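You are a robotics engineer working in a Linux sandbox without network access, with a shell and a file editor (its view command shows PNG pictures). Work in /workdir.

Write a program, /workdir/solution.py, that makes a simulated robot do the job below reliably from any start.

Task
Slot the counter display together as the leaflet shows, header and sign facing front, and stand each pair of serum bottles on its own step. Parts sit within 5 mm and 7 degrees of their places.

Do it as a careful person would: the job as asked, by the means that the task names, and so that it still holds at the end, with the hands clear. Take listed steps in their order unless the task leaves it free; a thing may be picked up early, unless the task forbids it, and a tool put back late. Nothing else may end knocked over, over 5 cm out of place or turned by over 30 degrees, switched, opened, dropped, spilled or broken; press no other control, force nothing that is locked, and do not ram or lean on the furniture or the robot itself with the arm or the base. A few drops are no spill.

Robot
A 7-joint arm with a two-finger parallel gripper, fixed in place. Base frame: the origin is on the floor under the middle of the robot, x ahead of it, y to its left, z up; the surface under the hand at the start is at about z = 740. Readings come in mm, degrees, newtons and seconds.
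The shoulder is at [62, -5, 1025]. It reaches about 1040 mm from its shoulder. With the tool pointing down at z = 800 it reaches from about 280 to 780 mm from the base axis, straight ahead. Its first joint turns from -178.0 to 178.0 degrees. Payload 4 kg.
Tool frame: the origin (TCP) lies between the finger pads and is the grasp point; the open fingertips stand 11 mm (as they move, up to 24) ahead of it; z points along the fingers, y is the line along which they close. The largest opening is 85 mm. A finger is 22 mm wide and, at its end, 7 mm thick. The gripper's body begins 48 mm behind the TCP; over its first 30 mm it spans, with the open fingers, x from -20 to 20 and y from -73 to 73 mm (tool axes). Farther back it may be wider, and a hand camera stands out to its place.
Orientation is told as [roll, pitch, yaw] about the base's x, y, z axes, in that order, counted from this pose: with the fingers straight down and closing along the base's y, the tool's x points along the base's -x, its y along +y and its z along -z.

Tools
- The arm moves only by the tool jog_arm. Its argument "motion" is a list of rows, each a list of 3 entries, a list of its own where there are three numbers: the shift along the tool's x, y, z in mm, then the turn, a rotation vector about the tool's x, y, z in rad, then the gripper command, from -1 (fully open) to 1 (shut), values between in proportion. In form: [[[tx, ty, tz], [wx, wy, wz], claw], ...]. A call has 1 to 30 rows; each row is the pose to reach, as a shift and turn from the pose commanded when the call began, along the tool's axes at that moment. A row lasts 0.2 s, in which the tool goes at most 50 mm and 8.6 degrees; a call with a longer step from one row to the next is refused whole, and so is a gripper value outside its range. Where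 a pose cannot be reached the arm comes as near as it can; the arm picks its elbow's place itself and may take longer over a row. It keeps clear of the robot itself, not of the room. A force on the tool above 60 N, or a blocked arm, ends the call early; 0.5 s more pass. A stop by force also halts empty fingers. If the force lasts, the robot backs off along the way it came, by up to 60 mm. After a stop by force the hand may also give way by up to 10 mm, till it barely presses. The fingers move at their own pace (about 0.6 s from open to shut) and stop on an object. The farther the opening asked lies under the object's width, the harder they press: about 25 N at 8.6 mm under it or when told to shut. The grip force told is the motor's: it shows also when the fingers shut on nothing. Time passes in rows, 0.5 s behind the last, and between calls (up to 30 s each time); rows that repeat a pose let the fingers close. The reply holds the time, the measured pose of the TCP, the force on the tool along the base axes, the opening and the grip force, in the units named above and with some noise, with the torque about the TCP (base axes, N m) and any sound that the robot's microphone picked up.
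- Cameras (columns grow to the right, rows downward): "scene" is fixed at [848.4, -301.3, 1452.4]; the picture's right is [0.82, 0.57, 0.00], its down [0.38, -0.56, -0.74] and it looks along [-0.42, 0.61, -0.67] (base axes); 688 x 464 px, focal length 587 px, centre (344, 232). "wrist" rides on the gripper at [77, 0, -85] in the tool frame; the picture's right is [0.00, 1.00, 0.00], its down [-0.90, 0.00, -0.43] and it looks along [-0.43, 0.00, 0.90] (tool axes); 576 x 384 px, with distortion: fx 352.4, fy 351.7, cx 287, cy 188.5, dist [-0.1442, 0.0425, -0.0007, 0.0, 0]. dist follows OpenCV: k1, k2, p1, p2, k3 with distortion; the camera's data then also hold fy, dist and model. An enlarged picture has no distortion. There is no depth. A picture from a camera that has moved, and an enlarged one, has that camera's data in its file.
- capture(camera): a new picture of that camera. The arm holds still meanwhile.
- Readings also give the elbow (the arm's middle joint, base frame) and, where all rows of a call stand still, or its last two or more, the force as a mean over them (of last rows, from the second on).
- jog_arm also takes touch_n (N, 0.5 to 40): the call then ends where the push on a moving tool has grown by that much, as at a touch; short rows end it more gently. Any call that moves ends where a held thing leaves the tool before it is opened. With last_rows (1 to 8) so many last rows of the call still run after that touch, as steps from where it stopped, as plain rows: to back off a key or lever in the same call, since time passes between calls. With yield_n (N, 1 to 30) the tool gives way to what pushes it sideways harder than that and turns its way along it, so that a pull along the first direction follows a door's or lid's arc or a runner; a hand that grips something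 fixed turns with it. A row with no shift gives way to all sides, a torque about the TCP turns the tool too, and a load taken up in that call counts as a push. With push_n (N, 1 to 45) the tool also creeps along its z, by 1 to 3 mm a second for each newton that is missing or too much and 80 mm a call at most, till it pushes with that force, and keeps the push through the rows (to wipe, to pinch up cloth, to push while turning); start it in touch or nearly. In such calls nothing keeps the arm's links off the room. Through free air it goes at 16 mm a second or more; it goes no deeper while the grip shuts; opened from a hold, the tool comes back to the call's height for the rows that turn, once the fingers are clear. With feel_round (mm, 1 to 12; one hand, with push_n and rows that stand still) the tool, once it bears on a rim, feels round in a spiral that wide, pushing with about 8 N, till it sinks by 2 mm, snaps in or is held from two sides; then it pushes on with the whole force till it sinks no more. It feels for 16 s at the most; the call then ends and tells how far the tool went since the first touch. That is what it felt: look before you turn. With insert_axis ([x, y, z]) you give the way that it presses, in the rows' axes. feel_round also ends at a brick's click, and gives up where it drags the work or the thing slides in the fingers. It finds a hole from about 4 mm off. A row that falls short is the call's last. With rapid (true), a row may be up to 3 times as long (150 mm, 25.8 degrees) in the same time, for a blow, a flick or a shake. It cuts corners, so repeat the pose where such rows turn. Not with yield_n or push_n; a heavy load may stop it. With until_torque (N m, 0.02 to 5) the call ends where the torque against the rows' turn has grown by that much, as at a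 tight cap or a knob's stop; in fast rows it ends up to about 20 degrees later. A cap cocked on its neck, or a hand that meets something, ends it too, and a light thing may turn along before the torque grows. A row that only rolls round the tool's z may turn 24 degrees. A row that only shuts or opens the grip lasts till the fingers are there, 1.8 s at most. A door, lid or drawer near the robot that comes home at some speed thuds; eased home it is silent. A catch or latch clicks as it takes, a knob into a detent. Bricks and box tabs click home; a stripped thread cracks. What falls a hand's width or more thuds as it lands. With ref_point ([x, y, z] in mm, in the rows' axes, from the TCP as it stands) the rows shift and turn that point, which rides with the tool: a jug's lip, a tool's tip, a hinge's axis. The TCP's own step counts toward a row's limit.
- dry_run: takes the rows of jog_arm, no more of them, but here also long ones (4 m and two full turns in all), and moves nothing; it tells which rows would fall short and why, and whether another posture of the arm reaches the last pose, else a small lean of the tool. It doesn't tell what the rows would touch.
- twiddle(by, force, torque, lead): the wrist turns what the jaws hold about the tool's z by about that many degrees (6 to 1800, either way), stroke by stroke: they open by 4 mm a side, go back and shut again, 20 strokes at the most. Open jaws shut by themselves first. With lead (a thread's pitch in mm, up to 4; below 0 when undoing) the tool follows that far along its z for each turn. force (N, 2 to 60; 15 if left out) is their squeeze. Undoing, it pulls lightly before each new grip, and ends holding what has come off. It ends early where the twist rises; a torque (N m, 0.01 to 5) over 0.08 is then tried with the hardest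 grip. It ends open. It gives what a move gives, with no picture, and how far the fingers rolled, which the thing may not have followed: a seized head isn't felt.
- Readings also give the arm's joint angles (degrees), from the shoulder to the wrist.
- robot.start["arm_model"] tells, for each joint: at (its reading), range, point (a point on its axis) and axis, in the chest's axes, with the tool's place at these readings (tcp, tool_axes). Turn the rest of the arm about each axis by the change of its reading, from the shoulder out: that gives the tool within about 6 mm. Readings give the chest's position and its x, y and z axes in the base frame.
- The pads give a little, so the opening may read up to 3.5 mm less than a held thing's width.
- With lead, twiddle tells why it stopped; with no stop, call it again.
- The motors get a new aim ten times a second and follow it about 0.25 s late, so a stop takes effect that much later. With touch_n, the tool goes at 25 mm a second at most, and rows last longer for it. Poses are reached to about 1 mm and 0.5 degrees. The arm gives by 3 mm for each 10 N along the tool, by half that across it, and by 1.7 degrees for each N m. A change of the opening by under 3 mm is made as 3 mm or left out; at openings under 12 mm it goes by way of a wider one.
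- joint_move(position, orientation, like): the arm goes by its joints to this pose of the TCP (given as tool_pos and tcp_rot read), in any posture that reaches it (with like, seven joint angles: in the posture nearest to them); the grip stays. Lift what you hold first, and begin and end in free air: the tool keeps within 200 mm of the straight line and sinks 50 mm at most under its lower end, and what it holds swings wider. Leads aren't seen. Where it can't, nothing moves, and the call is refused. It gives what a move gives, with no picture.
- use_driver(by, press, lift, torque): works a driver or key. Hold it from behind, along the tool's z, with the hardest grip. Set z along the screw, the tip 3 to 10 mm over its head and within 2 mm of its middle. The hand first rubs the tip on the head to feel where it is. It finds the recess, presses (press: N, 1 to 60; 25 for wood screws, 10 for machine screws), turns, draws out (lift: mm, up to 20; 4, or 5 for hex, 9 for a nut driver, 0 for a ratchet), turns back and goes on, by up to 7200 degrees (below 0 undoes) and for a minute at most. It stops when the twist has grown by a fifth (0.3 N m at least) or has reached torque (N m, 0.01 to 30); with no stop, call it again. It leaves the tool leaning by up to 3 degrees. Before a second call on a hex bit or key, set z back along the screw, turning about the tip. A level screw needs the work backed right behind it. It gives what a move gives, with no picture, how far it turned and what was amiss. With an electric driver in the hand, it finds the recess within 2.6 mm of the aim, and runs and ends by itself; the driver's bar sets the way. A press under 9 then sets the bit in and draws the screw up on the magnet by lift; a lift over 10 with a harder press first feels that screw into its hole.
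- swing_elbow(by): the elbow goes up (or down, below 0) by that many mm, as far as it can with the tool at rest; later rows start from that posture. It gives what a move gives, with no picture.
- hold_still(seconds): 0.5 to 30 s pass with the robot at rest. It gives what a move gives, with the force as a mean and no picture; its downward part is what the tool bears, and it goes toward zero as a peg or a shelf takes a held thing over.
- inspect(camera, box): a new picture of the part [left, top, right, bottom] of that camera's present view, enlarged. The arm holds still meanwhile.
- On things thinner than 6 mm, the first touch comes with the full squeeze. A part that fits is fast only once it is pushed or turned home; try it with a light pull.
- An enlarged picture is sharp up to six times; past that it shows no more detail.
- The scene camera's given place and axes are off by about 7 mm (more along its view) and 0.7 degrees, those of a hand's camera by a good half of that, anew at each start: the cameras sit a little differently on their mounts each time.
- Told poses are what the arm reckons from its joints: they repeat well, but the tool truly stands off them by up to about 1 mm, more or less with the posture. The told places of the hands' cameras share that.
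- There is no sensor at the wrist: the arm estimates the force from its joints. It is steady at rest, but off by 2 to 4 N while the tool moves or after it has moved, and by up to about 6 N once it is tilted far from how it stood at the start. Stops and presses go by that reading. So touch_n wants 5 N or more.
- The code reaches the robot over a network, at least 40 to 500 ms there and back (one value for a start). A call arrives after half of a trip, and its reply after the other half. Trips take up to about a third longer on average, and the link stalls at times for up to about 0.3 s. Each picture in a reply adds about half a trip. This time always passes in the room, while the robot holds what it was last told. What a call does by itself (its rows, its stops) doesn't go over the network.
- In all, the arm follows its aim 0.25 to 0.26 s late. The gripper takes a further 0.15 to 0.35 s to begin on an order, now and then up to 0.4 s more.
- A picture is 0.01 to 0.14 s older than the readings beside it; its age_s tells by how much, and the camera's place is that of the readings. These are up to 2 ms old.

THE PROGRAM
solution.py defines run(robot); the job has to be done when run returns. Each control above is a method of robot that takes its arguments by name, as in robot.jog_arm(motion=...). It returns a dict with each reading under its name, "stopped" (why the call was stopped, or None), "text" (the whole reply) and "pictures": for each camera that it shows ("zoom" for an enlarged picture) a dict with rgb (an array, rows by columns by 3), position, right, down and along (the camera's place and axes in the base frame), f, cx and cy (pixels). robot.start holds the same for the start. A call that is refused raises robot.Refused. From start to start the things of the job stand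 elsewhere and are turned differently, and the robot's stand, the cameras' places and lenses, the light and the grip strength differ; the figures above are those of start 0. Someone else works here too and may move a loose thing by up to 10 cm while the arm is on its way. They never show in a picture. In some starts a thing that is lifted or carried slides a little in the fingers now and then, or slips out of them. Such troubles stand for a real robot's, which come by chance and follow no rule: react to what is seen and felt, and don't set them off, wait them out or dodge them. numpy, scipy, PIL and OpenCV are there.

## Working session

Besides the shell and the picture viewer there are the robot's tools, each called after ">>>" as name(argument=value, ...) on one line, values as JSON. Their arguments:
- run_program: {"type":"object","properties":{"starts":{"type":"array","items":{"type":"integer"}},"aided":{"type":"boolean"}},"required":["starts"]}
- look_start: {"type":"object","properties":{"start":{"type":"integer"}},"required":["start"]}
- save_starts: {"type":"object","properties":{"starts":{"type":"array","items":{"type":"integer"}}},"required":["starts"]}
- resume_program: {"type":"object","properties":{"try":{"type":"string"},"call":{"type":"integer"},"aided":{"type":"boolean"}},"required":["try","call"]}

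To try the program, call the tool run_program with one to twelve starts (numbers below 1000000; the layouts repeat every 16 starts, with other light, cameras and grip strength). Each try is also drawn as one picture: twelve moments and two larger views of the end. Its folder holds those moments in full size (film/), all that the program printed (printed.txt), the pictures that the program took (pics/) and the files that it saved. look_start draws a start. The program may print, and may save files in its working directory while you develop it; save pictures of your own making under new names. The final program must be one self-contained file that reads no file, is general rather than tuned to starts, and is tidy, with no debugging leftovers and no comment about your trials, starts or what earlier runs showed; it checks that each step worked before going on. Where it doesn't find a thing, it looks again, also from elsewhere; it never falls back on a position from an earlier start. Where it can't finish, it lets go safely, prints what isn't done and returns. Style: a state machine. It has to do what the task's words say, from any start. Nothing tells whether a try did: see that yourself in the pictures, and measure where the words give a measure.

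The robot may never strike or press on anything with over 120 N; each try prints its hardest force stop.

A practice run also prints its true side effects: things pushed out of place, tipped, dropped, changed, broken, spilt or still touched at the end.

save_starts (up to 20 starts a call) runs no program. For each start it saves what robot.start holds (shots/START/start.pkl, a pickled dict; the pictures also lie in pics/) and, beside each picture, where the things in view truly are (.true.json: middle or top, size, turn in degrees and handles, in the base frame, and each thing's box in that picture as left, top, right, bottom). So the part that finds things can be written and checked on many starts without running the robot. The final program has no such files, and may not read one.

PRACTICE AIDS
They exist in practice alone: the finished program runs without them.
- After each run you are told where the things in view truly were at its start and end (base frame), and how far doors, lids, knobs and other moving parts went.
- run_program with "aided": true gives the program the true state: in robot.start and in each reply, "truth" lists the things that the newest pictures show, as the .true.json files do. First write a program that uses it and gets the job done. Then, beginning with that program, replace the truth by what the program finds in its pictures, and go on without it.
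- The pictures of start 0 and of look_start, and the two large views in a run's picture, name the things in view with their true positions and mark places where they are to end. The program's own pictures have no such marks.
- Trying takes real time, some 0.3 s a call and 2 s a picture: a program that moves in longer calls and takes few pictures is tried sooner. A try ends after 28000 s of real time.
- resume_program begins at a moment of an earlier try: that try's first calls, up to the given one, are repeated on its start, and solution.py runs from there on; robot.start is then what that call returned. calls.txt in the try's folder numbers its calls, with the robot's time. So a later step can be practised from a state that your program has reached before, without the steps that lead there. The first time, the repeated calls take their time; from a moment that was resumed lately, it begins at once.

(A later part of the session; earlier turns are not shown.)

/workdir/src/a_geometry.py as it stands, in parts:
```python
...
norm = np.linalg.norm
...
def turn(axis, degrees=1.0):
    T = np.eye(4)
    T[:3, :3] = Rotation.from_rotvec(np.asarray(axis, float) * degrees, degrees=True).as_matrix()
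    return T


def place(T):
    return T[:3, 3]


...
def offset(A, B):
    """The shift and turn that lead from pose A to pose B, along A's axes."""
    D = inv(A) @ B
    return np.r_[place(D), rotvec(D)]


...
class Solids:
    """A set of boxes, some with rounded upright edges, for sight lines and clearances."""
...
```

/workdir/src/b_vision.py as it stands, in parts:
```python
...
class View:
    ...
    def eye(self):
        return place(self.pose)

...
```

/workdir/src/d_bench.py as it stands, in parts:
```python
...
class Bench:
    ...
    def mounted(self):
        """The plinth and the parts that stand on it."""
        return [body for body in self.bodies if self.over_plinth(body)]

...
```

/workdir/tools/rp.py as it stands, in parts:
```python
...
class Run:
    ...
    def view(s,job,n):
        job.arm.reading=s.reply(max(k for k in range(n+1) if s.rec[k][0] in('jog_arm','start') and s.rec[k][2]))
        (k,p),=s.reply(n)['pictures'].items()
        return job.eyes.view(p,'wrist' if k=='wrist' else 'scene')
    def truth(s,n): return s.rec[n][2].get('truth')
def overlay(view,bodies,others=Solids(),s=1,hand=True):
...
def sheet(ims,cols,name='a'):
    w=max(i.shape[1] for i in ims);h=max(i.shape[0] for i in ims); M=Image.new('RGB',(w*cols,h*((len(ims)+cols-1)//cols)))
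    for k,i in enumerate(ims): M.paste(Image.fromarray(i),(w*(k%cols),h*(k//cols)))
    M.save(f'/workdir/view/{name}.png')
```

>>> run_program(starts=[304,305,306,307,308,309,310,311,312,313,314,315], aided=true)

```text
start 304: the program ran to its end; ended at 515 s after 379 calls; force stops 0; side effects: none; picture: runs/040_start304/film.png
truly, at the start (base frame, mm): display side middle [313.0, 397.0, 824.0], turned -45.0 degrees; display side middle [270.0, 440.0, 824.0], turned -45.0 degrees; display step middle [712.0, 217.0, 763.0], turned -45.0 degrees; serum bottle middle [429.0, 168.0, 782.0], turned -20.0 degrees; serum bottle middle [313.0, 301.0, 782.0], turned -23.0 degrees; display step middle [655.0, 161.0, 763.0], turned -45.0 degrees; serum bottle middle [511.0, 86.0, 782.0], turned 30.0 degrees; serum bottle middle [400.0, 219.0, 782.0], turned -45.0 degrees; display step middle [599.0, 104.0, 763.0], turned -45.0 degrees; serum bottle middle [346.0, 250.0, 782.0], turned -70.0 degrees; serum bottle middle [470.0, 127.0, 782.0], turned 5.0 degrees; display header middle [362.0, 574.0, 800.0], turned -45.0 degrees; display sign middle [206.0, 511.0, 769.0], turned -45.0 degrees; display plinth middle [486.0, 345.0, 761.0], turned -45.0 degrees; display work board middle [458.0, 316.0, 750.0], turned -45.0 degrees
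truly, at the end (base frame, mm): display side middle [543.0, 304.0, 830.0], turned -45.0 degrees; display side middle [444.0, 403.0, 830.0], turned -45.0 degrees; display step middle [524.0, 384.0, 867.0], turned -45.0 degrees; serum bottle middle [473.0, 288.0, 850.0], turned -10.0 degrees; serum bottle middle [428.0, 332.0, 850.0], turned -21.0 degrees; display step middle [488.0, 347.0, 837.0], turned -45.0 degrees; serum bottle middle [510.0, 324.0, 880.0], turned 55.0 degrees; serum bottle middle [464.0, 370.0, 880.0], turned -34.0 degrees; display step middle [450.0, 310.0, 807.0], turned -45.0 degrees; serum bottle middle [502.0, 406.0, 910.0], turned -58.0 degrees; serum bottle middle [548.0, 361.0, 910.0], turned 37.0 degrees; display header middle [550.0, 409.0, 912.0], turned -45.0 degrees; display sign middle [418.0, 277.0, 781.0], turned -45.0 degrees; display work board middle [458.0, 316.0, 750.0], turned -45.0 degrees; display plinth middle [487.0, 346.0, 761.0], turned -45.0 degrees
The display stands complete.

start 305: the program ran to its end; ended at 532 s after 364 calls; force stops 0; side effects: none; picture: runs/040_start305/film.png
truly, at the start (base frame, mm): display side middle [383.0, 397.0, 824.0], turned -45.0 degrees; display side middle [341.0, 440.0, 824.0], turned -45.0 degrees; display step middle [783.0, 217.0, 763.0], turned -45.0 degrees; serum bottle middle [499.0, 185.0, 782.0], turned -29.0 degrees; serum bottle middle [367.0, 291.0, 782.0], turned 71.0 degrees; display step middle [726.0, 161.0, 763.0], turned -45.0 degrees; serum bottle middle [581.0, 86.0, 782.0], turned 30.0 degrees; serum bottle middle [458.0, 209.0, 782.0], turned -45.0 degrees; display step middle [670.0, 104.0, 763.0], turned -45.0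 degrees; serum bottle middle [417.0, 250.0, 782.0], turned -70.0 degrees; serum bottle middle [540.0, 127.0, 782.0], turned 5.0 degrees; display header middle [433.0, 574.0, 800.0], turned -45.0 degrees; display sign middle [277.0, 511.0, 769.0], turned -45.0 degrees
truly, at the end (base frame, mm): display side middle [615.0, 302.0, 830.0], turned -45.0 degrees; display side middle [516.0, 401.0, 830.0], turned -45.0 degrees; display step middle [597.0, 383.0, 867.0], turned -45.0 degrees; serum bottle middle [545.0, 286.0, 850.0], turned -22.0 degrees; serum bottle middle [500.0, 330.0, 850.0], turned 58.0 degrees; display step middle [559.0, 346.0, 837.0], turned -45.0 degrees; serum bottle middle [582.0, 323.0, 880.0], turned 56.0 degrees; serum bottle middle [536.0, 368.0, 880.0], turned -17.0 degrees; display step middle [522.0, 308.0, 807.0], turned -45.0 degrees; serum bottle middle [574.0, 406.0, 910.0], turned -64.0 degrees; serum bottle middle [619.0, 362.0, 910.0], turned 36.0 degrees; display header middle [622.0, 407.0, 912.0], turned -45.0 degrees; display sign middle [489.0, 276.0, 781.0], turned -45.0 degrees; display work board middle [529.0, 317.0, 750.0], turned -45.0 degrees; display plinth middle [558.0, 345.0, 761.0], turned -45.0 degrees
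The display stands complete.

start 306: the program ran to its end; ended at 574 s after 377 calls; force stops 0; side effects: none; picture: runs/040_start306/film.png
truly, at the start (base frame, mm): display side middle [313.0, 397.0, 824.0], turned -45.0 degrees; display side middle [270.0, 440.0, 824.0], turned -45.0 degrees; display step middle [712.0, 217.0, 763.0], turned -45.0 degrees; serum bottle middle [429.0, 168.0, 782.0], turned -20.0 degrees; serum bottle middle [293.0, 315.0, 782.0], turned 21.0 degrees; display step middle [655.0, 161.0, 763.0], turned -45.0 degrees; serum bottle middle [511.0, 86.0, 782.0], turned 30.0 degrees; serum bottle middle [387.0, 209.0, 782.0], turned -45.0 degrees; display step middle [599.0, 104.0, 763.0], turned -45.0 degrees; serum bottle middle [346.0, 250.0, 782.0], turned -70.0 degrees; serum bottle middle [485.0, 136.0, 782.0], turned -149.0 degrees; display header middle [362.0, 574.0, 800.0], turned -45.0 degrees; display sign middle [206.0, 511.0, 769.0], turned -45.0 degrees; display plinth middle [486.0, 345.0, 761.0], turned -45.0 degrees; display work board middle [458.0, 316.0, 750.0], turned -45.0 degrees
truly, at the end (base frame, mm): display side middle [545.0, 302.0, 830.0], turned -45.0 degrees; display side middle [447.0, 401.0, 830.0], turned -45.0 degrees; display step middle [528.0, 383.0, 867.0], turned -45.0 degrees; serum bottle middle [475.0, 285.0, 850.0], turned -19.0 degrees; serum bottle middle [430.0, 330.0, 850.0], turned 5.0 degrees; display step middle [490.0, 345.0, 837.0], turned -45.0 degrees; serum bottle middle [513.0, 322.0, 880.0], turned 51.0 degrees; serum bottle middle [468.0, 369.0, 880.0], turned -29.0 degrees; display step middle [453.0, 308.0, 807.0], turned -45.0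 degrees; serum bottle middle [505.0, 407.0, 910.0], turned -73.0 degrees; serum bottle middle [550.0, 361.0, 910.0], turned -122.0 degrees; display header middle [551.0, 408.0, 912.0], turned -45.0 degrees; display sign middle [420.0, 276.0, 781.0], turned -45.0 degrees; display work board middle [458.0, 316.0, 750.0], turned -45.0 degrees; display plinth middle [489.0, 345.0, 761.0], turned -45.0 degrees
The display stands complete.

start 307: the program ran to its end; ended at 647 s after 354 calls; force stops 0; side effects: none; picture: runs/040_start307/film.png
truly, at the start (base frame, mm): display side middle [277.0, 574.0, 824.0], turned -45.0 degrees; display side middle [235.0, 617.0, 824.0], turned -45.0 degrees; display step middle [677.0, 394.0, 763.0], turned -45.0 degrees; serum bottle middle [393.0, 345.0, 782.0], turned -20.0 degrees; serum bottle middle [252.0, 500.0, 782.0], turned -98.0 degrees; display step middle [620.0, 337.0, 763.0], turned -45.0 degrees; serum bottle middle [475.0, 263.0, 782.0], turned 30.0 degrees; serum bottle middle [358.0, 399.0, 782.0], turned 75.0 degrees; display step middle [564.0, 281.0, 763.0], turned -45.0 degrees; serum bottle middle [311.0, 427.0, 782.0], turned -70.0 degrees; serum bottle middle [434.0, 304.0, 782.0], turned 5.0 degrees; display header middle [327.0, 751.0, 800.0], turned -45.0 degrees; display sign middle [171.0, 687.0, 769.0], turned -45.0 degrees
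truly, at the end (base frame, mm): display side middle [506.0, 481.0, 830.0], turned -45.0 degrees; display side middle [408.0, 581.0, 830.0], turned -45.0 degrees; display step middle [489.0, 563.0, 867.0], turned 135.0 degrees; serum bottle middle [391.0, 511.0, 850.0], turned -4.0 degrees; serum bottle middle [437.0, 466.0, 850.0], turned -121.0 degrees; display step middle [452.0, 525.0, 837.0], turned 135.0 degrees; serum bottle middle [429.0, 548.0, 880.0], turned 59.0 degrees; serum bottle middle [474.0, 503.0, 880.0], turned 60.0 degrees; display step middle [413.0, 489.0, 807.0], turned 135.0 degrees; serum bottle middle [512.0, 540.0, 910.0], turned -90.0 degrees; serum bottle middle [466.0, 585.0, 910.0], turned 29.0 degrees; display header middle [514.0, 587.0, 912.0], turned -45.0 degrees; display sign middle [382.0, 455.0, 781.0], turned -45.0 degrees; display work board middle [422.0, 493.0, 750.0], turned -45.0 degrees; display plinth middle [450.0, 524.0, 761.0], turned -45.0 degrees
The display stands complete.

start 308: the program ran to its end; ended at 500 s after 352 calls; force stops 0; side effects: none; picture: runs/040_start308/film.png
truly, at the start (base frame, mm): display side middle [383.0, 468.0, 824.0], turned -45.0 degrees; display side middle [341.0, 511.0, 824.0], turned -45.0 degrees; display step middle [783.0, 288.0, 763.0], turned -45.0 degrees; serum bottle middle [503.0, 256.0, 782.0], turned -175.0 degrees; serum bottle middle [376.0, 362.0, 782.0], turned -95.0 degrees; display step middle [726.0, 231.0, 763.0], turned -45.0 degrees; serum bottle middle [581.0, 157.0, 782.0], turned 30.0 degrees; serum bottle middle [458.0, 280.0, 782.0], turned -45.0 degrees; display step middle [670.0, 175.0, 763.0], turned -45.0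 degrees; serum bottle middle [417.0, 321.0, 782.0], turned -70.0 degrees; serum bottle middle [540.0, 198.0, 782.0], turned 5.0 degrees; display header middle [433.0, 645.0, 800.0], turned -45.0 degrees; display sign middle [277.0, 581.0, 769.0], turned -45.0 degrees
truly, at the end (base frame, mm): display side middle [616.0, 375.0, 830.0], turned -44.0 degrees; display side middle [516.0, 474.0, 830.0], turned -44.0 degrees; display step middle [597.0, 456.0, 867.0], turned -44.0 degrees; serum bottle middle [545.0, 359.0, 850.0], turned 180.0 degrees; serum bottle middle [500.0, 403.0, 850.0], turned -102.0 degrees; display step middle [560.0, 419.0, 837.0], turned -45.0 degrees; serum bottle middle [583.0, 396.0, 880.0], turned 46.0 degrees; serum bottle middle [536.0, 441.0, 880.0], turned -31.0 degrees; display step middle [523.0, 381.0, 807.0], turned -44.0 degrees; serum bottle middle [573.0, 478.0, 910.0], turned -72.0 degrees; serum bottle middle [620.0, 434.0, 910.0], turned 8.0 degrees; display header middle [622.0, 481.0, 912.0], turned -44.0 degrees; display sign middle [490.0, 348.0, 781.0], turned -45.0 degrees; display work board middle [528.0, 387.0, 750.0], turned -45.0 degrees; display plinth middle [559.0, 417.0, 761.0], turned -45.0 degrees
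The display stands complete.

start 309: the program ran to its end; ended at 452 s after 350 calls; force stops 0; side effects: none; picture: runs/040_start309/film.png
truly, at the start (base frame, mm): display side middle [313.0, 468.0, 824.0], turned -45.0 degrees; display side middle [270.0, 511.0, 824.0], turned -45.0 degrees; display step middle [712.0, 288.0, 763.0], turned -45.0 degrees; serum bottle middle [429.0, 239.0, 782.0], turned -20.0 degrees; serum bottle middle [305.0, 362.0, 782.0], turned -95.0 degrees; display step middle [655.0, 231.0, 763.0], turned -45.0 degrees; serum bottle middle [491.0, 149.0, 782.0], turned 39.0 degrees; serum bottle middle [387.0, 280.0, 782.0], turned -45.0 degrees; display step middle [590.0, 201.0, 763.0], turned 137.0 degrees; serum bottle middle [346.0, 321.0, 782.0], turned -70.0 degrees; serum bottle middle [470.0, 198.0, 782.0], turned 5.0 degrees; display header middle [362.0, 645.0, 800.0], turned -45.0 degrees; display sign middle [206.0, 581.0, 769.0], turned -45.0 degrees
truly, at the end (base frame, mm): display side middle [543.0, 374.0, 830.0], turned -45.0 degrees; display side middle [443.0, 473.0, 830.0], turned -45.0 degrees; display step middle [524.0, 456.0, 867.0], turned -45.0 degrees; serum bottle middle [473.0, 358.0, 850.0], turned 0.0 degrees; serum bottle middle [427.0, 403.0, 850.0], turned -101.0 degrees; display step middle [487.0, 418.0, 837.0], turned -44.0 degrees; serum bottle middle [510.0, 395.0, 880.0], turned 71.0 degrees; serum bottle middle [464.0, 440.0, 880.0], turned -44.0 degrees; display step middle [450.0, 380.0, 807.0], turned 136.0 degrees; serum bottle middle [502.0, 477.0, 910.0], turned -70.0 degrees; serum bottle middle [548.0, 433.0, 910.0], turned 19.0 degrees;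 display header middle [549.0, 481.0, 912.0], turned -44.0 degrees; display sign middle [417.0, 348.0, 781.0], turned -45.0 degrees; display work board middle [457.0, 387.0, 750.0], turned -45.0 degrees; display plinth middle [487.0, 417.0, 761.0], turned -45.0 degrees
The display stands complete.

start 310: the program ran to its end; ended at 595 s after 351 calls; force stops 0; side effects: none; picture: runs/040_start310/film.png
truly, at the start (base frame, mm): display side middle [313.0, 468.0, 824.0], turned -45.0 degrees; display side middle [270.0, 511.0, 824.0], turned -45.0 degrees; display step middle [712.0, 288.0, 763.0], turned -45.0 degrees; serum bottle middle [429.0, 239.0, 782.0], turned -20.0 degrees; serum bottle middle [305.0, 362.0, 782.0], turned -95.0 degrees; display step middle [655.0, 231.0, 763.0], turned -45.0 degrees; serum bottle middle [499.0, 141.0, 782.0], turned 105.0 degrees; serum bottle middle [387.0, 280.0, 782.0], turned -45.0 degrees; display step middle [599.0, 175.0, 763.0], turned -45.0 degrees; serum bottle middle [346.0, 321.0, 782.0], turned -70.0 degrees; serum bottle middle [470.0, 198.0, 782.0], turned 5.0 degrees; display header middle [362.0, 645.0, 800.0], turned -45.0 degrees; display sign middle [206.0, 581.0, 769.0], turned -45.0 degrees; display work board middle [458.0, 387.0, 750.0], turned -45.0 degrees; display plinth middle [486.0, 416.0, 761.0], turned -45.0 degrees
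truly, at the end (base frame, mm): display side middle [543.0, 372.0, 830.0], turned -45.0 degrees; display side middle [444.0, 472.0, 830.0], turned -45.0 degrees; display step middle [525.0, 454.0, 867.0], turned -45.0 degrees; serum bottle middle [472.0, 356.0, 850.0], turned -3.0 degrees; serum bottle middle [427.0, 402.0, 850.0], turned -99.0 degrees; display step middle [487.0, 416.0, 837.0], turned -46.0 degrees; serum bottle middle [509.0, 394.0, 880.0], turned 136.0 degrees; serum bottle middle [465.0, 439.0, 880.0], turned -39.0 degrees; display step middle [450.0, 379.0, 807.0], turned -45.0 degrees; serum bottle middle [501.0, 477.0, 910.0], turned -81.0 degrees; serum bottle middle [547.0, 431.0, 910.0], turned 26.0 degrees; display header middle [551.0, 478.0, 912.0], turned -45.0 degrees; display sign middle [417.0, 346.0, 781.0], turned -45.0 degrees; display work board middle [457.0, 387.0, 750.0], turned -45.0 degrees; display plinth middle [487.0, 416.0, 761.0], turned -45.0 degrees
The display stands complete.

start 311: the program ran to its end; ended at 561 s after 378 calls; force stops 0; side effects: none; picture: runs/040_start311/film.png
truly, at the start (base frame, mm): display side middle [313.0, 468.0, 824.0], turned -45.0 degrees; display side middle [270.0, 511.0, 824.0], turned -45.0 degrees; display step middle [739.0, 286.0, 763.0], turned -32.0 degrees; serum bottle middle [429.0, 239.0, 782.0], turned -20.0 degrees; serum bottle middle [284.0, 385.0, 782.0], turned 146.0 degrees; display step middle [655.0, 231.0, 763.0], turned -45.0 degrees; serum bottle middle [511.0, 157.0, 782.0], turned 30.0 degrees; serum bottle middle [387.0, 280.0, 782.0], turned -45.0 degrees; display step middle [599.0, 175.0, 763.0], turned -45.0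 degrees; serum bottle middle [346.0, 321.0, 782.0], turned -70.0 degrees; serum bottle middle [470.0, 198.0, 782.0], turned 5.0 degrees; display header middle [362.0, 645.0, 800.0], turned -45.0 degrees; display sign middle [206.0, 581.0, 769.0], turned -45.0 degrees; display work board middle [457.0, 387.0, 750.0], turned -45.0 degrees; display plinth middle [486.0, 416.0, 761.0], turned -45.0 degrees
truly, at the end (base frame, mm): display side middle [542.0, 375.0, 830.0], turned -45.0 degrees; display side middle [443.0, 474.0, 830.0], turned -45.0 degrees; display step middle [524.0, 456.0, 867.0], turned 135.0 degrees; serum bottle middle [426.0, 403.0, 850.0], turned -3.0 degrees; serum bottle middle [471.0, 359.0, 850.0], turned 139.0 degrees; display step middle [486.0, 419.0, 837.0], turned -45.0 degrees; serum bottle middle [510.0, 396.0, 880.0], turned 48.0 degrees; serum bottle middle [463.0, 441.0, 880.0], turned -43.0 degrees; display step middle [449.0, 381.0, 807.0], turned -45.0 degrees; serum bottle middle [501.0, 478.0, 910.0], turned -79.0 degrees; serum bottle middle [547.0, 434.0, 910.0], turned 17.0 degrees; display header middle [550.0, 480.0, 912.0], turned -45.0 degrees; display sign middle [416.0, 347.0, 781.0], turned -45.0 degrees; display work board middle [458.0, 387.0, 750.0], turned -45.0 degrees; display plinth middle [486.0, 417.0, 761.0], turned -45.0 degrees
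The display stands complete.

start 312: the program ran to its end; ended at 584 s after 390 calls; force stops 0; side effects: none; picture: runs/040_start312/film.png
truly, at the start (base frame, mm): display side middle [383.0, 468.0, 824.0], turned -45.0 degrees; display side middle [341.0, 511.0, 824.0], turned -45.0 degrees; display step middle [783.0, 288.0, 763.0], turned -45.0 degrees; serum bottle middle [499.0, 239.0, 782.0], turned -20.0 degrees; serum bottle middle [376.0, 362.0, 782.0], turned -95.0 degrees; display step middle [726.0, 231.0, 763.0], turned -45.0 degrees; serum bottle middle [581.0, 157.0, 782.0], turned 30.0 degrees; serum bottle middle [458.0, 280.0, 782.0], turned -45.0 degrees; display step middle [670.0, 175.0, 763.0], turned -45.0 degrees; serum bottle middle [417.0, 321.0, 782.0], turned -70.0 degrees; serum bottle middle [540.0, 198.0, 782.0], turned 5.0 degrees; display header middle [433.0, 645.0, 800.0], turned -45.0 degrees; display sign middle [277.0, 581.0, 769.0], turned -45.0 degrees
truly, at the end (base frame, mm): display side middle [614.0, 374.0, 830.0], turned -45.0 degrees; display side middle [515.0, 473.0, 830.0], turned -45.0 degrees; display step middle [596.0, 455.0, 867.0], turned -45.0 degrees; serum bottle middle [545.0, 359.0, 850.0], turned -23.0 degrees; serum bottle middle [499.0, 403.0, 850.0], turned -102.0 degrees; display step middle [559.0, 418.0, 837.0], turned -45.0 degrees; serum bottle middle [582.0, 396.0, 880.0], turned 36.0 degrees; serum bottle middle [536.0, 441.0, 880.0], turned -38.0 degrees; display step middle [521.0, 381.0, 807.0], turned -45.0 degrees; serum bottle middle [574.0, 478.0, 910.0], turned -63.0 degrees; serum bottle middle [619.0, 432.0, 910.0], turned 23.0 degrees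; display header middle [621.0, 480.0, 912.0], turned -45.0 degrees; display sign middle [488.0, 347.0, 781.0], turned -45.0 degrees; display work board middle [528.0, 387.0, 750.0], turned -45.0 degrees; display plinth middle [558.0, 416.0, 761.0], turned -45.0 degrees
The display stands complete.

start 313: the program ran to its end; ended at 478 s after 360 calls; force stops 0; side effects: none; picture: runs/040_start313/film.png
truly, at the start (base frame, mm): display side middle [348.0, 503.0, 824.0], turned -45.0 degrees; display side middle [305.0, 546.0, 824.0], turned -45.0 degrees; display step middle [747.0, 323.0, 763.0], turned -45.0 degrees; serum bottle middle [464.0, 274.0, 782.0], turned -20.0 degrees; serum bottle middle [341.0, 397.0, 782.0], turned -95.0 degrees; display step middle [691.0, 267.0, 763.0], turned -45.0 degrees; serum bottle middle [546.0, 192.0, 782.0], turned 30.0 degrees; serum bottle middle [423.0, 315.0, 782.0], turned -45.0 degrees; display step middle [634.0, 210.0, 763.0], turned -45.0 degrees; serum bottle middle [397.0, 351.0, 782.0], turned -71.0 degrees; serum bottle middle [505.0, 233.0, 782.0], turned 5.0 degrees; display header middle [397.0, 680.0, 800.0], turned -45.0 degrees; display sign middle [242.0, 617.0, 769.0], turned -45.0 degrees; display work board middle [493.0, 422.0, 750.0], turned -45.0 degrees; display plinth middle [522.0, 451.0, 761.0], turned -45.0 degrees
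truly, at the end (base frame, mm): display side middle [579.0, 411.0, 830.0], turned -45.0 degrees; display side middle [480.0, 510.0, 830.0], turned -45.0 degrees; display step middle [561.0, 492.0, 867.0], turned -45.0 degrees; serum bottle middle [508.0, 395.0, 850.0], turned -6.0 degrees; serum bottle middle [464.0, 441.0, 850.0], turned -102.0 degrees; display step middle [524.0, 454.0, 837.0], turned -45.0 degrees; serum bottle middle [546.0, 432.0, 880.0], turned 54.0 degrees; serum bottle middle [502.0, 477.0, 880.0], turned -48.0 degrees; display step middle [486.0, 417.0, 807.0], turned -45.0 degrees; serum bottle middle [539.0, 516.0, 910.0], turned -112.0 degrees; serum bottle middle [583.0, 470.0, 910.0], turned 21.0 degrees; display header middle [586.0, 517.0, 912.0], turned -45.0 degrees; display sign middle [454.0, 385.0, 781.0], turned -45.0 degrees; display work board middle [493.0, 422.0, 750.0], turned -45.0 degrees; display plinth middle [523.0, 454.0, 761.0], turned -45.0 degrees
The display stands complete.

start 314: the program ran to its end; ended at 588 s after 401 calls; force stops 0; side effects: none; picture: runs/040_start314/film.png
truly, at the start (base frame, mm): display side middle [454.0, 468.0, 824.0], turned -45.0 degrees; display side middle [412.0, 511.0, 824.0], turned -45.0 degrees; display step middle [853.0, 288.0, 763.0], turned -45.0 degrees; serum bottle middle [570.0, 239.0, 782.0], turned -20.0 degrees; serum bottle middle [436.0, 355.0, 782.0], turned 142.0 degrees; display step middle [797.0, 231.0, 763.0], turned -45.0 degrees; serum bottle middle [652.0, 157.0, 782.0], turned 30.0 degrees; serum bottle middle [529.0, 280.0, 782.0], turned -45.0 degrees; display step middle [740.0, 175.0, 763.0], turned -45.0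 degrees; serum bottle middle [488.0, 321.0, 782.0], turned -70.0 degrees; serum bottle middle [611.0, 198.0, 782.0], turned 5.0 degrees; display header middle [503.0, 645.0, 800.0], turned -45.0 degrees; display sign middle [348.0, 581.0, 769.0], turned -45.0 degrees
truly, at the end (base frame, mm): display side middle [684.0, 373.0, 830.0], turned -45.0 degrees; display side middle [585.0, 473.0, 830.0], turned -45.0 degrees; display step middle [666.0, 455.0, 867.0], turned -45.0 degrees; serum bottle middle [570.0, 239.0, 782.0], turned -20.0 degrees; serum bottle middle [436.0, 355.0, 782.0], turned 142.0 degrees; display step middle [628.0, 418.0, 837.0], turned -45.0 degrees; serum bottle middle [652.0, 157.0, 782.0], turned 30.0 degrees; serum bottle middle [529.0, 280.0, 782.0], turned -45.0 degrees; display step middle [591.0, 381.0, 807.0], turned -45.0 degrees; serum bottle middle [488.0, 321.0, 782.0], turned -70.0 degrees; serum bottle middle [611.0, 198.0, 782.0], turned 5.0 degrees; display header middle [504.0, 645.0, 800.0], turned -45.0 degrees; display sign middle [348.0, 581.0, 769.0], turned -45.0 degrees; display plinth middle [628.0, 416.0, 761.0], turned -45.0 degrees; display work board middle [599.0, 387.0, 750.0], turned -45.0 degrees; display leaflet middle [890.0, 527.0, 873.0], turned -51.0 degrees
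Stopped: too many grasps of the top step
Not done: header, left purple bottle, right purple bottle, left yellow bottle, right yellow bottle, left pink bottle, right pink bottle, sign

start 315: the program ran to its end; ended at 635 s after 378 calls; force stops 0; side effects: none; picture: runs/040_start315/film.png
truly, at the start (base frame, mm): display side middle [313.0, 468.0, 824.0], turned -45.0 degrees; display side middle [270.0, 511.0, 824.0], turned -45.0 degrees; display step middle [712.0, 288.0, 763.0], turned -45.0 degrees; serum bottle middle [429.0, 239.0, 782.0], turned -20.0 degrees; serum bottle middle [280.0, 369.0, 782.0], turned 105.0 degrees; display step middle [655.0, 231.0, 763.0], turned -45.0 degrees; serum bottle middle [511.0, 157.0, 782.0], turned 30.0 degrees; serum bottle middle [385.0, 287.0, 782.0], turned 91.0 degrees; display step middle [599.0, 175.0, 763.0], turned -45.0 degrees; serum bottle middle [346.0, 321.0, 782.0], turned -70.0 degrees; serum bottle middle [470.0, 198.0, 782.0], turned 5.0 degrees; display header middle [362.0, 645.0, 800.0], turned -45.0 degrees; display sign middle [206.0, 581.0, 769.0], turned -45.0 degrees; display work board middle [458.0, 387.0, 750.0], turned -45.0 degrees; display plinth middle [486.0, 416.0, 761.0], turned -45.0 degrees
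truly, at the end (base frame, mm): display side middle [544.0, 375.0, 830.0], turned -45.0 degrees; display side middle [444.0, 475.0, 830.0], turned -45.0 degrees; display step middle [525.0, 457.0, 867.0], turned -45.0 degrees; serum bottle middle [474.0, 359.0, 850.0], turned -8.0 degrees; serum bottle middle [429.0, 404.0, 850.0], turned 89.0 degrees; display step middle [488.0, 420.0, 837.0], turned -45.0 degrees; serum bottle middle [511.0, 396.0, 880.0], turned 51.0 degrees; serum bottle middle [465.0, 443.0, 880.0], turned 92.0 degrees; display step middle [451.0, 382.0, 807.0], turned -45.0 degrees; serum bottle middle [503.0, 480.0, 910.0], turned -113.0 degrees; serum bottle middle [548.0, 435.0, 910.0], turned 19.0 degrees; display header middle [550.0, 481.0, 912.0], turned -45.0 degrees; display sign middle [418.0, 349.0, 781.0], turned -45.0 degrees; display work board middle [458.0, 386.0, 750.0], turned -45.0 degrees; display plinth middle [487.0, 418.0, 761.0], turned -45.0 degrees
The display stands complete.
```

```bash
cd /workdir; python tools/lg.py 040 8 | cut -c1-190; grep -h -o 'look [0-9]*/[0-9.]*/[0-9.]*' runs/040*/log.txt | awk -F'[ /]' '$2>100 && $4<0.5' | sort | uniq -c | head -30
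```

```text
== 040_start304 layout 0 515s The display stands complete.
   front step   84 144s aim>insert slip(0.8 -0.9 4.3 0.2 -0.2 0.1) fit 615/0.98 err(-0.2 -0.4 -0.6) tilt 0/0 | base fit 1481/0.98 err(-0.7 0.1 -0.4) tilt 0/0
   sign         334 457s aim>carry slip(-2.8 0.9 2.6 -0.5 2.2 0.2) fit 333/0.95 err(-1.0 0.5 0.2) tilt 2/2 | base fit 2023/0.94 err(-0.1 0.6 -0.1) tilt 0/0
   END worst mm bottle 1.6, deg side 0
== 040_start305 layout 1 531s The display stands complete.
   middle step  95 160s approach>search  fit 993/0.12 err(15.0 -77.9 -0.9) tilt 0/0
   middle step  99 172s search>choose missing [] step(215.4 -70.5 14.8)t0 err(-1.6 0.9 -1.4) tilt 0/0 cpu26
   header       172 291s aim>insert slip(-1.5 -1.4 5.1 0.2 -0.2 -0.0) fit 1443/0.96 err(-1.4 1.4 -1.6) tilt 2/2 | base fit 2871/0.94 err(-0.7 1.0 -1.0) tilt 0/0
   END worst mm bottle 1.7, deg side 0
== 040_start306 layout 2 573s The display stands complete.
   sign         331 506s aim>carry slip(1.1 0.8 -2.6 -0.5 -0.1 -0.2) fit 373/0.95 err(1.7 0.5 -0.5) tilt 1/0 | base fit 2208/0.96 err(1.4 0.1 -0.7) tilt 0/0
   END worst mm bottle 1.5, deg side 0
== 040_start307 layout 3 646s The display stands complete.
   top step     137 282s aim>insert slip(0.3 -0.3 6.8 -0.1 0.0 0.0) fit 834/0.95 err(-1.1 -0.3 -0.7) tilt 2/1 | base fit 1825/0.96 err(-0.8 0.3 -0.7) tilt 0/0
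   END worst mm bottle 2.1, deg side 0
== 040_start308 layout 4 500s The display stands complete.
   top step     134 210s aim>insert slip(-0.4 -1.7 2.8 -4.1 0.0 -0.6) fit 850/0.92 err(0.9 1.0 -0.2) tilt 3/4 | base fit 1499/0.98 err(0.1 0.7 -0.7) tilt 0/0
   END worst mm bottle 1.7, deg side 1
== 040_start309 layout 5 452s The display stands complete.
   middle step  109 160s aim>insert slip(0.6 0.5 5.1 -0.5 -0.4 0.0) fit 624/0.96 err(-0.5 -0.9 0.3) tilt 0/0 | base fit 2652/0.95 err(-1.3 -0.9 -0.2) tilt 0/0
   right pink b 309 399s aim>insert slip(-0.6 -0.8 4.5 0.3 2.3 -0.0) fit 480/0.88 err(-0.5 -0.7 -1.8) tilt 2/1 | base fit 4184/0.86 err(-1.2 -0.8 -0.2) tilt 0/0
   END worst mm header 1.5, deg step 1
== 040_start310 layout 6 594s The display stands complete.
   END worst mm header 1.5, deg step 1
== 040_start311 layout 7 560s The display stands complete.
   sign         333 494s aim>carry slip(0.4 1.0 -1.9 -0.4 1.2 -0.2) fit 347/0.95 err(0.9 1.2 -0.5) tilt 1/0 | base fit 2528/0.94 err(1.5 0.5 -0.6) tilt 0/0
   END worst mm bottle 1.7, deg side 0
== 040_start312 layout 8 584s The display stands complete.
   front step   70 126s approach>search  fit 1023/0.05 err(51.8 -29.1 -1.2) tilt 0/0
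   front step   74 138s search>choose missing [] step(207.0 -62.7 15.1)t0 err(-0.4 0.0 -1.2) tilt 0/0 cpu23
   front step   83 138s choose>approach front step cost 5.0 to '' lean 0.0 0.0 tilt 0 0 w44 at(250.0 -95.0 15.0)t0
   END worst mm bottle 2.9, deg side 0
== 040_start313 layout 9 477s The display stands complete.
   header       161 244s insert>aim stops [21.5, 20.7] left 46.8 F(-0.8 2.7 -1.6) probes 7
   END worst mm bottle 1.5, deg side 0
== 040_start314 layout 10 582s Stopped: too many grasps of the top step
Not done: header, left purple bottle, right purple bottle, left yellow bottle, right yellow bottle, left pink bottle, right pink bottle, sign
   middle step     ! 109 stopped in row 4: the held thing left the tool; the commanded pose is  [] F [1.5, 0.5, -0.3] w 0.0
   middle step  108 177s carry>EXC 
   middle step  109 180s recover>search 
   middle step  111 191s search>choose missing [] step(245.6 -7.6 15.3)t1 err(1.0 1.0 -1.2) tilt 0/0 cpu18
   top step     145 247s choose>approach top step cost 12.1 to '' lean 14.0 0.0 tilt 10 10 w44 at(249.8 -90.7 14.7)t0
   top step     159 268s aim>insert slip(-2.7 -1.4 9.3 -0.2 -0.6 0.6) fit 803/0.72 err(0.0 2.9 -2.4) tilt 1/11 | base fit 44/0.82 err(1.1 -0.3 -1.7) tilt 0/0
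   top step     168 281s verify>choose misfit(-0.4 3.4 0.9) 0.7 fit 1039/0.99 err(2.0 1.2 -0.4) tilt 0/0
   top step     193 314s verify>choose misfit(1.3 -0.6 3.6) 0.8 fit 976/0.96 err(3.4 0.2 1.2) tilt 1/0
   END worst mm sign 315.3, deg side 0
== 040_start315 layout 11 634s The display stands complete.
   sign         333 560s aim>carry slip(1.6 -1.3 -2.5 -0.5 0.8 0.2) fit 380/0.95 err(0.3 -1.1 -1.5) tilt 1/1 | base fit 2626/0.94 err(0.8 -1.5 -1.6) tilt 0/0
   END worst mm bottle 1.9, deg side 0
      1 look 718/0.47/0.47
      1 look 720/0.45/0.44
      1 look 729/0.47/0.46
```

```bash
cd /workdir && cut -c1-190 runs/040_start314/log.txt | tail -n +22 | head -50
```

```text
99 174s grasp>lift w 44.9 look 395/1.00/1.00
   ! 109 stopped in row 4: the held thing left the tool; the commanded pose is  [] F [1.5, 0.5, -0.3] w 0.0
108 177s carry>EXC 
109 180s recover>search 
111 191s search>choose missing [] step(245.6 -7.6 15.3)t1 err(1.0 1.0 -1.2) tilt 0/0 cpu18
120 191s choose>approach middle step cost 3.4 to 'middle step' lean 5.25 0.0 tilt 10 10 w44
120 217s approach>grasp  fit 980/1.00 err(1.1 1.4 -0.7) tilt 0/0
124 228s grasp>lift w 45.2 look 393/1.00/1.00
134 234s aim>insert slip(-0.4 -1.5 0.9 -1.8 -0.3 -0.4) fit 702/0.93 err(1.1 1.5 -1.0) tilt 2/3 | base fit 2394/0.96 err(0.8 0.6 -1.4) tilt 0/0
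136 242s insert>release stops [] left 0.9 F(-0.8 -1.2 4.3) probes 7
143 247s verify>choose misfit(-0.7 0.7 1.7) 0.3 fit 1047/0.99 err(1.3 0.6 -0.8) tilt 0/0
145 247s choose>approach top step cost 12.1 to '' lean 14.0 0.0 tilt 10 10 w44 at(249.8 -90.7 14.7)t0
145 254s approach>grasp  fit 920/0.99 err(1.5 -0.3 -0.6) tilt 1/0
149 264s grasp>lift w 46.4 look 429/1.00/1.00
159 268s aim>insert slip(-2.7 -1.4 9.3 -0.2 -0.6 0.6) fit 803/0.72 err(0.0 2.9 -2.4) tilt 1/11 | base fit 44/0.82 err(1.1 -0.3 -1.7) tilt 0/0
161 276s insert>release stops [] left 2.0 F(-2.1 -0.6 7.3) probes 7
168 281s verify>choose misfit(-0.4 3.4 0.9) 0.7 fit 1039/0.99 err(2.0 1.2 -0.4) tilt 0/0
170 281s choose>approach top step cost 5.9 to 'top step' lean 0.0 9.75 tilt 0 0 w44
170 286s approach>grasp  fit 942/0.99 err(2.2 1.1 -0.6) tilt 0/0
174 296s grasp>lift w 44.1 look 377/0.99/0.97
184 300s aim>insert slip(-0.7 -0.7 0.1 0.0 -0.1 -0.0) fit 602/0.91 err(1.1 0.9 -1.2) tilt 10/10 | base fit 2066/0.97 err(0.6 0.7 -1.6) tilt 0/0
186 309s insert>release stops [] left 1.8 F(0.1 0.4 4.2) probes 7
193 314s verify>choose misfit(1.3 -0.6 3.6) 0.8 fit 976/0.96 err(3.4 0.2 1.2) tilt 1/0
195 314s choose>approach top step cost 9.8 to 'top step' lean 9.5 9.75 tilt 1 0 w44
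195 319s approach>grasp  fit 988/0.96 err(3.5 0.2 1.4) tilt 1/0
199 329s grasp>lift w 46.0 look 386/0.98/0.98
209 333s aim>insert slip(-3.0 -1.3 8.6 -1.2 -0.8 -0.5) fit 639/0.77 err(-0.8 2.2 -3.1) tilt 9/1 | base fit 2053/0.96 err(1.1 1.0 -0.9) tilt 0/0
211 342s insert>release stops [] left -2.6 F(-0.3 0.0 -0.1) probes 7
218 347s verify>choose misfit(1.9 -0.8 3.1) 0.5 fit 998/0.98 err(1.7 0.5 0.5) tilt 1/0
220 347s choose>approach top step cost 9.8 to 'top step' lean 9.5 9.5 tilt 1 0 w44
220 352s approach>grasp  fit 986/0.97 err(2.1 0.3 0.8) tilt 1/0
224 362s grasp>lift w 46.4 look 389/0.98/0.98
234 366s aim>insert slip(-2.9 -2.0 5.9 -0.8 -1.0 -0.4) fit 628/0.77 err(-0.4 3.0 -3.4) tilt 9/1 | base fit 1995/0.97 err(1.0 1.1 -0.8) tilt 0/0
236 376s insert>release stops [] left -1.7 F(0.7 -0.8 0.6) probes 7
243 380s verify>choose misfit(1.8 -2.3 3.2) 0.8 fit 1002/0.98 err(2.2 0.8 0.6) tilt 1/0
245 380s choose>approach top step cost 9.6 to 'top step' lean 9.0 9.5 tilt 1 0 w44
245 385s approach>grasp  fit 989/0.95 err(2.8 0.7 1.2) tilt 1/0
249 396s grasp>lift w 46.0 look 389/0.97/0.97
259 399s aim>insert slip(-4.2 -1.8 5.2 -1.2 -1.2 -0.1) fit 632/0.81 err(0.1 2.9 -2.6) tilt 9/2 | base fit 2047/0.97 err(0.9 2.5 -0.9) tilt 0/0
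261 407s insert>release stops [] left -2.1 F(0.8 -0.2 0.8) probes 7
268 412s verify>choose misfit(2.0 -1.0 3.2) 0.6 fit 993/0.98 err(2.7 0.8 1.1) tilt 1/0
270 412s choose>approach top step cost 9.6 to 'top step' lean 9.25 9.5 tilt 1 0 w44
270 417s approach>grasp  fit 986/0.95 err(3.2 0.7 1.3) tilt 1/0
274 427s grasp>lift w 46.0 look 388/0.98/0.98
284 431s aim>insert slip(-3.3 -1.6 7.5 -1.1 -1.4 -0.0) fit 632/0.76 err(-0.8 3.0 -3.1) tilt 10/2 | base fit 2005/0.97 err(1.0 2.6 -0.6) tilt 0/0
286 441s insert>release stops [] left -2.9 F(-0.3 -0.2 0.0) probes 7
293 445s verify>choose misfit(2.3 -1.3 3.3) 0.6 fit 1000/0.98 err(2.8 0.4 1.0) tilt 1/0
295 445s choose>approach top step cost 9.7 to 'top step' lean 9.25 9.5 tilt 1 0 w44
295 451s approach>grasp  fit 989/0.97 err(3.2 0.3 1.2) tilt 1/0
299 461s grasp>lift w 46.0 look 385/0.98/0.98
```

```bash
cd /workdir && cat tools/bench_hand.py tools/bench_rest.py; cat > /tmp/s8.py <<'E'
from rp import *
r=Run('040_start314'); ims=[]
for a in (193,218):
    job=r.job(a,'verify'); b=job.bench
    views=[r.view(job,a+1),r.view(job,a+2)]
    j2=r.job(a+2,'choose')
    ims+=[overlay(v,j2.bench.mounted(),Solids()) for v in views]
    for q in j2.bench.mounted():
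        t=min([t for t in r.truth(a+2) if q.shape.name in t['name']],key=lambda t:norm(t['centre']-place(q.pose)))
        print(q.shape.name,turn(Z,45)[:3,:3]@(place(q.pose)-t['centre']))
print(offset(np.eye(4),job.eyes.cameras['wrist'].correction))
sheet(ims,2)
E
PYTHONPATH=tools:$PYTHONPATH python /tmp/s8.py
```

```text
"""In-hand fit errors (relative to the plinth's error) over recorded aim states."""
import sys; sys.path.insert(0,'/workdir/tools')
from rp import *
from multiprocessing import Pool
R45=turn(Z,45)[:3,:3]
def one(d):
    r=Run(d); out=[]
    for call,st,_ in r.snaps:
        if st!="aim" or call+2>=len(r.rec) or r.rec[call+1][0]!="capture": continue
        job=r.job(call,'aim'); part=job.plan.part; b=job.bench
        if len(sys.argv)>1 and sys.argv[1] not in part.shape.name: continue
        T=r.truth(call+2) or []
        prior=job.arm.pose@inv(job.held.pose)
        tr=min([t for t in T if part.shape.name.split()[-1] in t['name']],key=lambda t:norm(t['centre']-place(prior)),default=None)
        pl=[t for t in T if 'plinth' in t['name']]
        if tr is None or not pl or norm(tr['centre']-place(prior))>70: continue
        job.replan=lambda *a,**k:None; b.relocate=lambda v:None; job.look_from=lambda *a:None; job.board_zooms=lambda:[]
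        t=time.time()
        try: job.aim()
        except Exception as e: print(d,call,repr(e)); continue
        base=place(b.plinth.pose)-pl[0]['centre']
        out.append((d,call,part.shape.name,R45@(place(prior)-tr['centre']-base),R45@(place(part.pose)-tr['centre']-base),angle(part.pose[:3,2],Z)-tr['tilt'],time.time()-t))
    return out
if __name__=='__main__':
    ds=[os.path.basename(d) for p in (sys.argv[2] if len(sys.argv)>2 else '016,019,020').split(',') for d in sorted(glob.glob(f'/workdir/runs/{p}_*'))]
    rows=sum(Pool(2).map(one,ds,1),[])
    for nm in sorted({r[2] for r in rows}):
        E=np.array([r[4] for r in rows if r[2]==nm]); Pp=np.array([r[3] for r in rows if r[2]==nm]); mad=lambda A:1.48*np.median(abs(A-np.median(A,0)),0)
        print(nm.ljust(14),len(E),'med',np.median(E,0),'sd',mad(E),'| prior med',np.median(Pp,0),'sd',mad(Pp),'t %.1f'%np.mean([r[6] for r in rows if r[2]==nm]))
        for r in rows:
            if r[2]==nm and (norm(r[4]-np.median(E,0))>2.6 or abs(r[5])>3): print('     ',r[0],r[1],'prior',r[3],'fit',r[4],'%.0f'%r[5])
"""Errors of confirm (relative to the plinth's error) over recorded approach and verify states."""
import sys; sys.path.insert(0,'/workdir/tools')
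from rp import *
from multiprocessing import Pool
R45=turn(Z,45)[:3,:3]
def one(d):
    r=Run(d); out=[]
    for call,st,_ in r.snaps:
        if st not in('verify','approach'): continue
        c=[n for n in range(call+1,min(call+8,len(r.rec))) if r.rec[n][0]=='capture']
        if not c or c[0]+1>=len(r.rec) or r.rec[c[0]+1][0]!='inspect': continue
        job=r.job(call,st); part=job.plan.part; b=job.bench
        if st=='approach' and b.at_home(part) and call%3: continue
        if sys.argv[1] not in part.shape.name: continue
        T=r.truth(c[0]+1) or []; prior=part.pose
        tr=min([t for t in T if part.shape.name.split()[-1] in t['name']],key=lambda t:norm(t['centre']-place(prior)),default=None)
        pl=[t for n in range(max(call-40,0),c[0]+2) if r.rec[n][2] for t in r.truth(n) or [] if 'plinth' in t['name']]
        if tr is None or not pl or norm(tr['centre']-place(prior))>30: continue
        views=[r.view(job,c[0]),r.view(job,c[0]+1)]; job.close_views=lambda p:views
        tilt = 1.5 if part.shape in RACKS else 0.3
        ok=job.confirm(part,(3,3,3,4,4,2) if st=='verify' else (5, 5, 0.7, tilt, tilt, 4) if b.at_home(part) else (5, 5, 2, 2, 2, 4))
        base=place(b.plinth.pose)-pl[-1]['centre']
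        out.append((d,call,st+' '+part.shape.name.split()[-1],R45@(place(prior)-tr['centre']-base),R45@(place(part.pose)-tr['centre']-base),angle(part.pose[:3,2],Z)-tr['tilt'],ok))
    return out
if __name__=='__main__':
    ds=[os.path.basename(d) for p in sys.argv[2].split(',') for d in sorted(glob.glob(f'/workdir/runs/{p}_*'))]
    rows=sum(Pool(2).map(one,ds,1),[])
    for nm in sorted({r[2] for r in rows}):
        E=np.array([r[4] for r in rows if r[2]==nm]); mad=lambda A:1.48*np.median(abs(A-np.median(A,0)),0)
        print(nm.ljust(16),len(E),'med',np.median(E,0),'sd',mad(E))
        for r in rows:
            if r[2]==nm and (norm(r[4]-np.median(E,0))>3 or abs(r[5])>2.5 or not r[6]): print('     ',r[0],r[1],'prior',r[3],'fit',r[4],'%.0f'%r[5],r[6])
plinth [ 0.86  1.02 -1.37]
side [ 1.68  1.48 -0.48]
side [ 2.2   1.25 -0.44]
step [ 1.48  2.12 -0.8 ]
step [ 1.39  1.02 -0.77]
step [3.39 0.24 1.23]
plinth [ 0.69  0.87 -1.66]
side [ 1.02  1.23 -0.77]
side [ 0.67  1.55 -0.58]
step [ 0.72  1.8  -0.85]
step [ 1.3   1.51 -0.91]
step [1.69 0.51 0.48]
[ 3.31  3.99  0.6  -0.13  0.04 -0.43]
```

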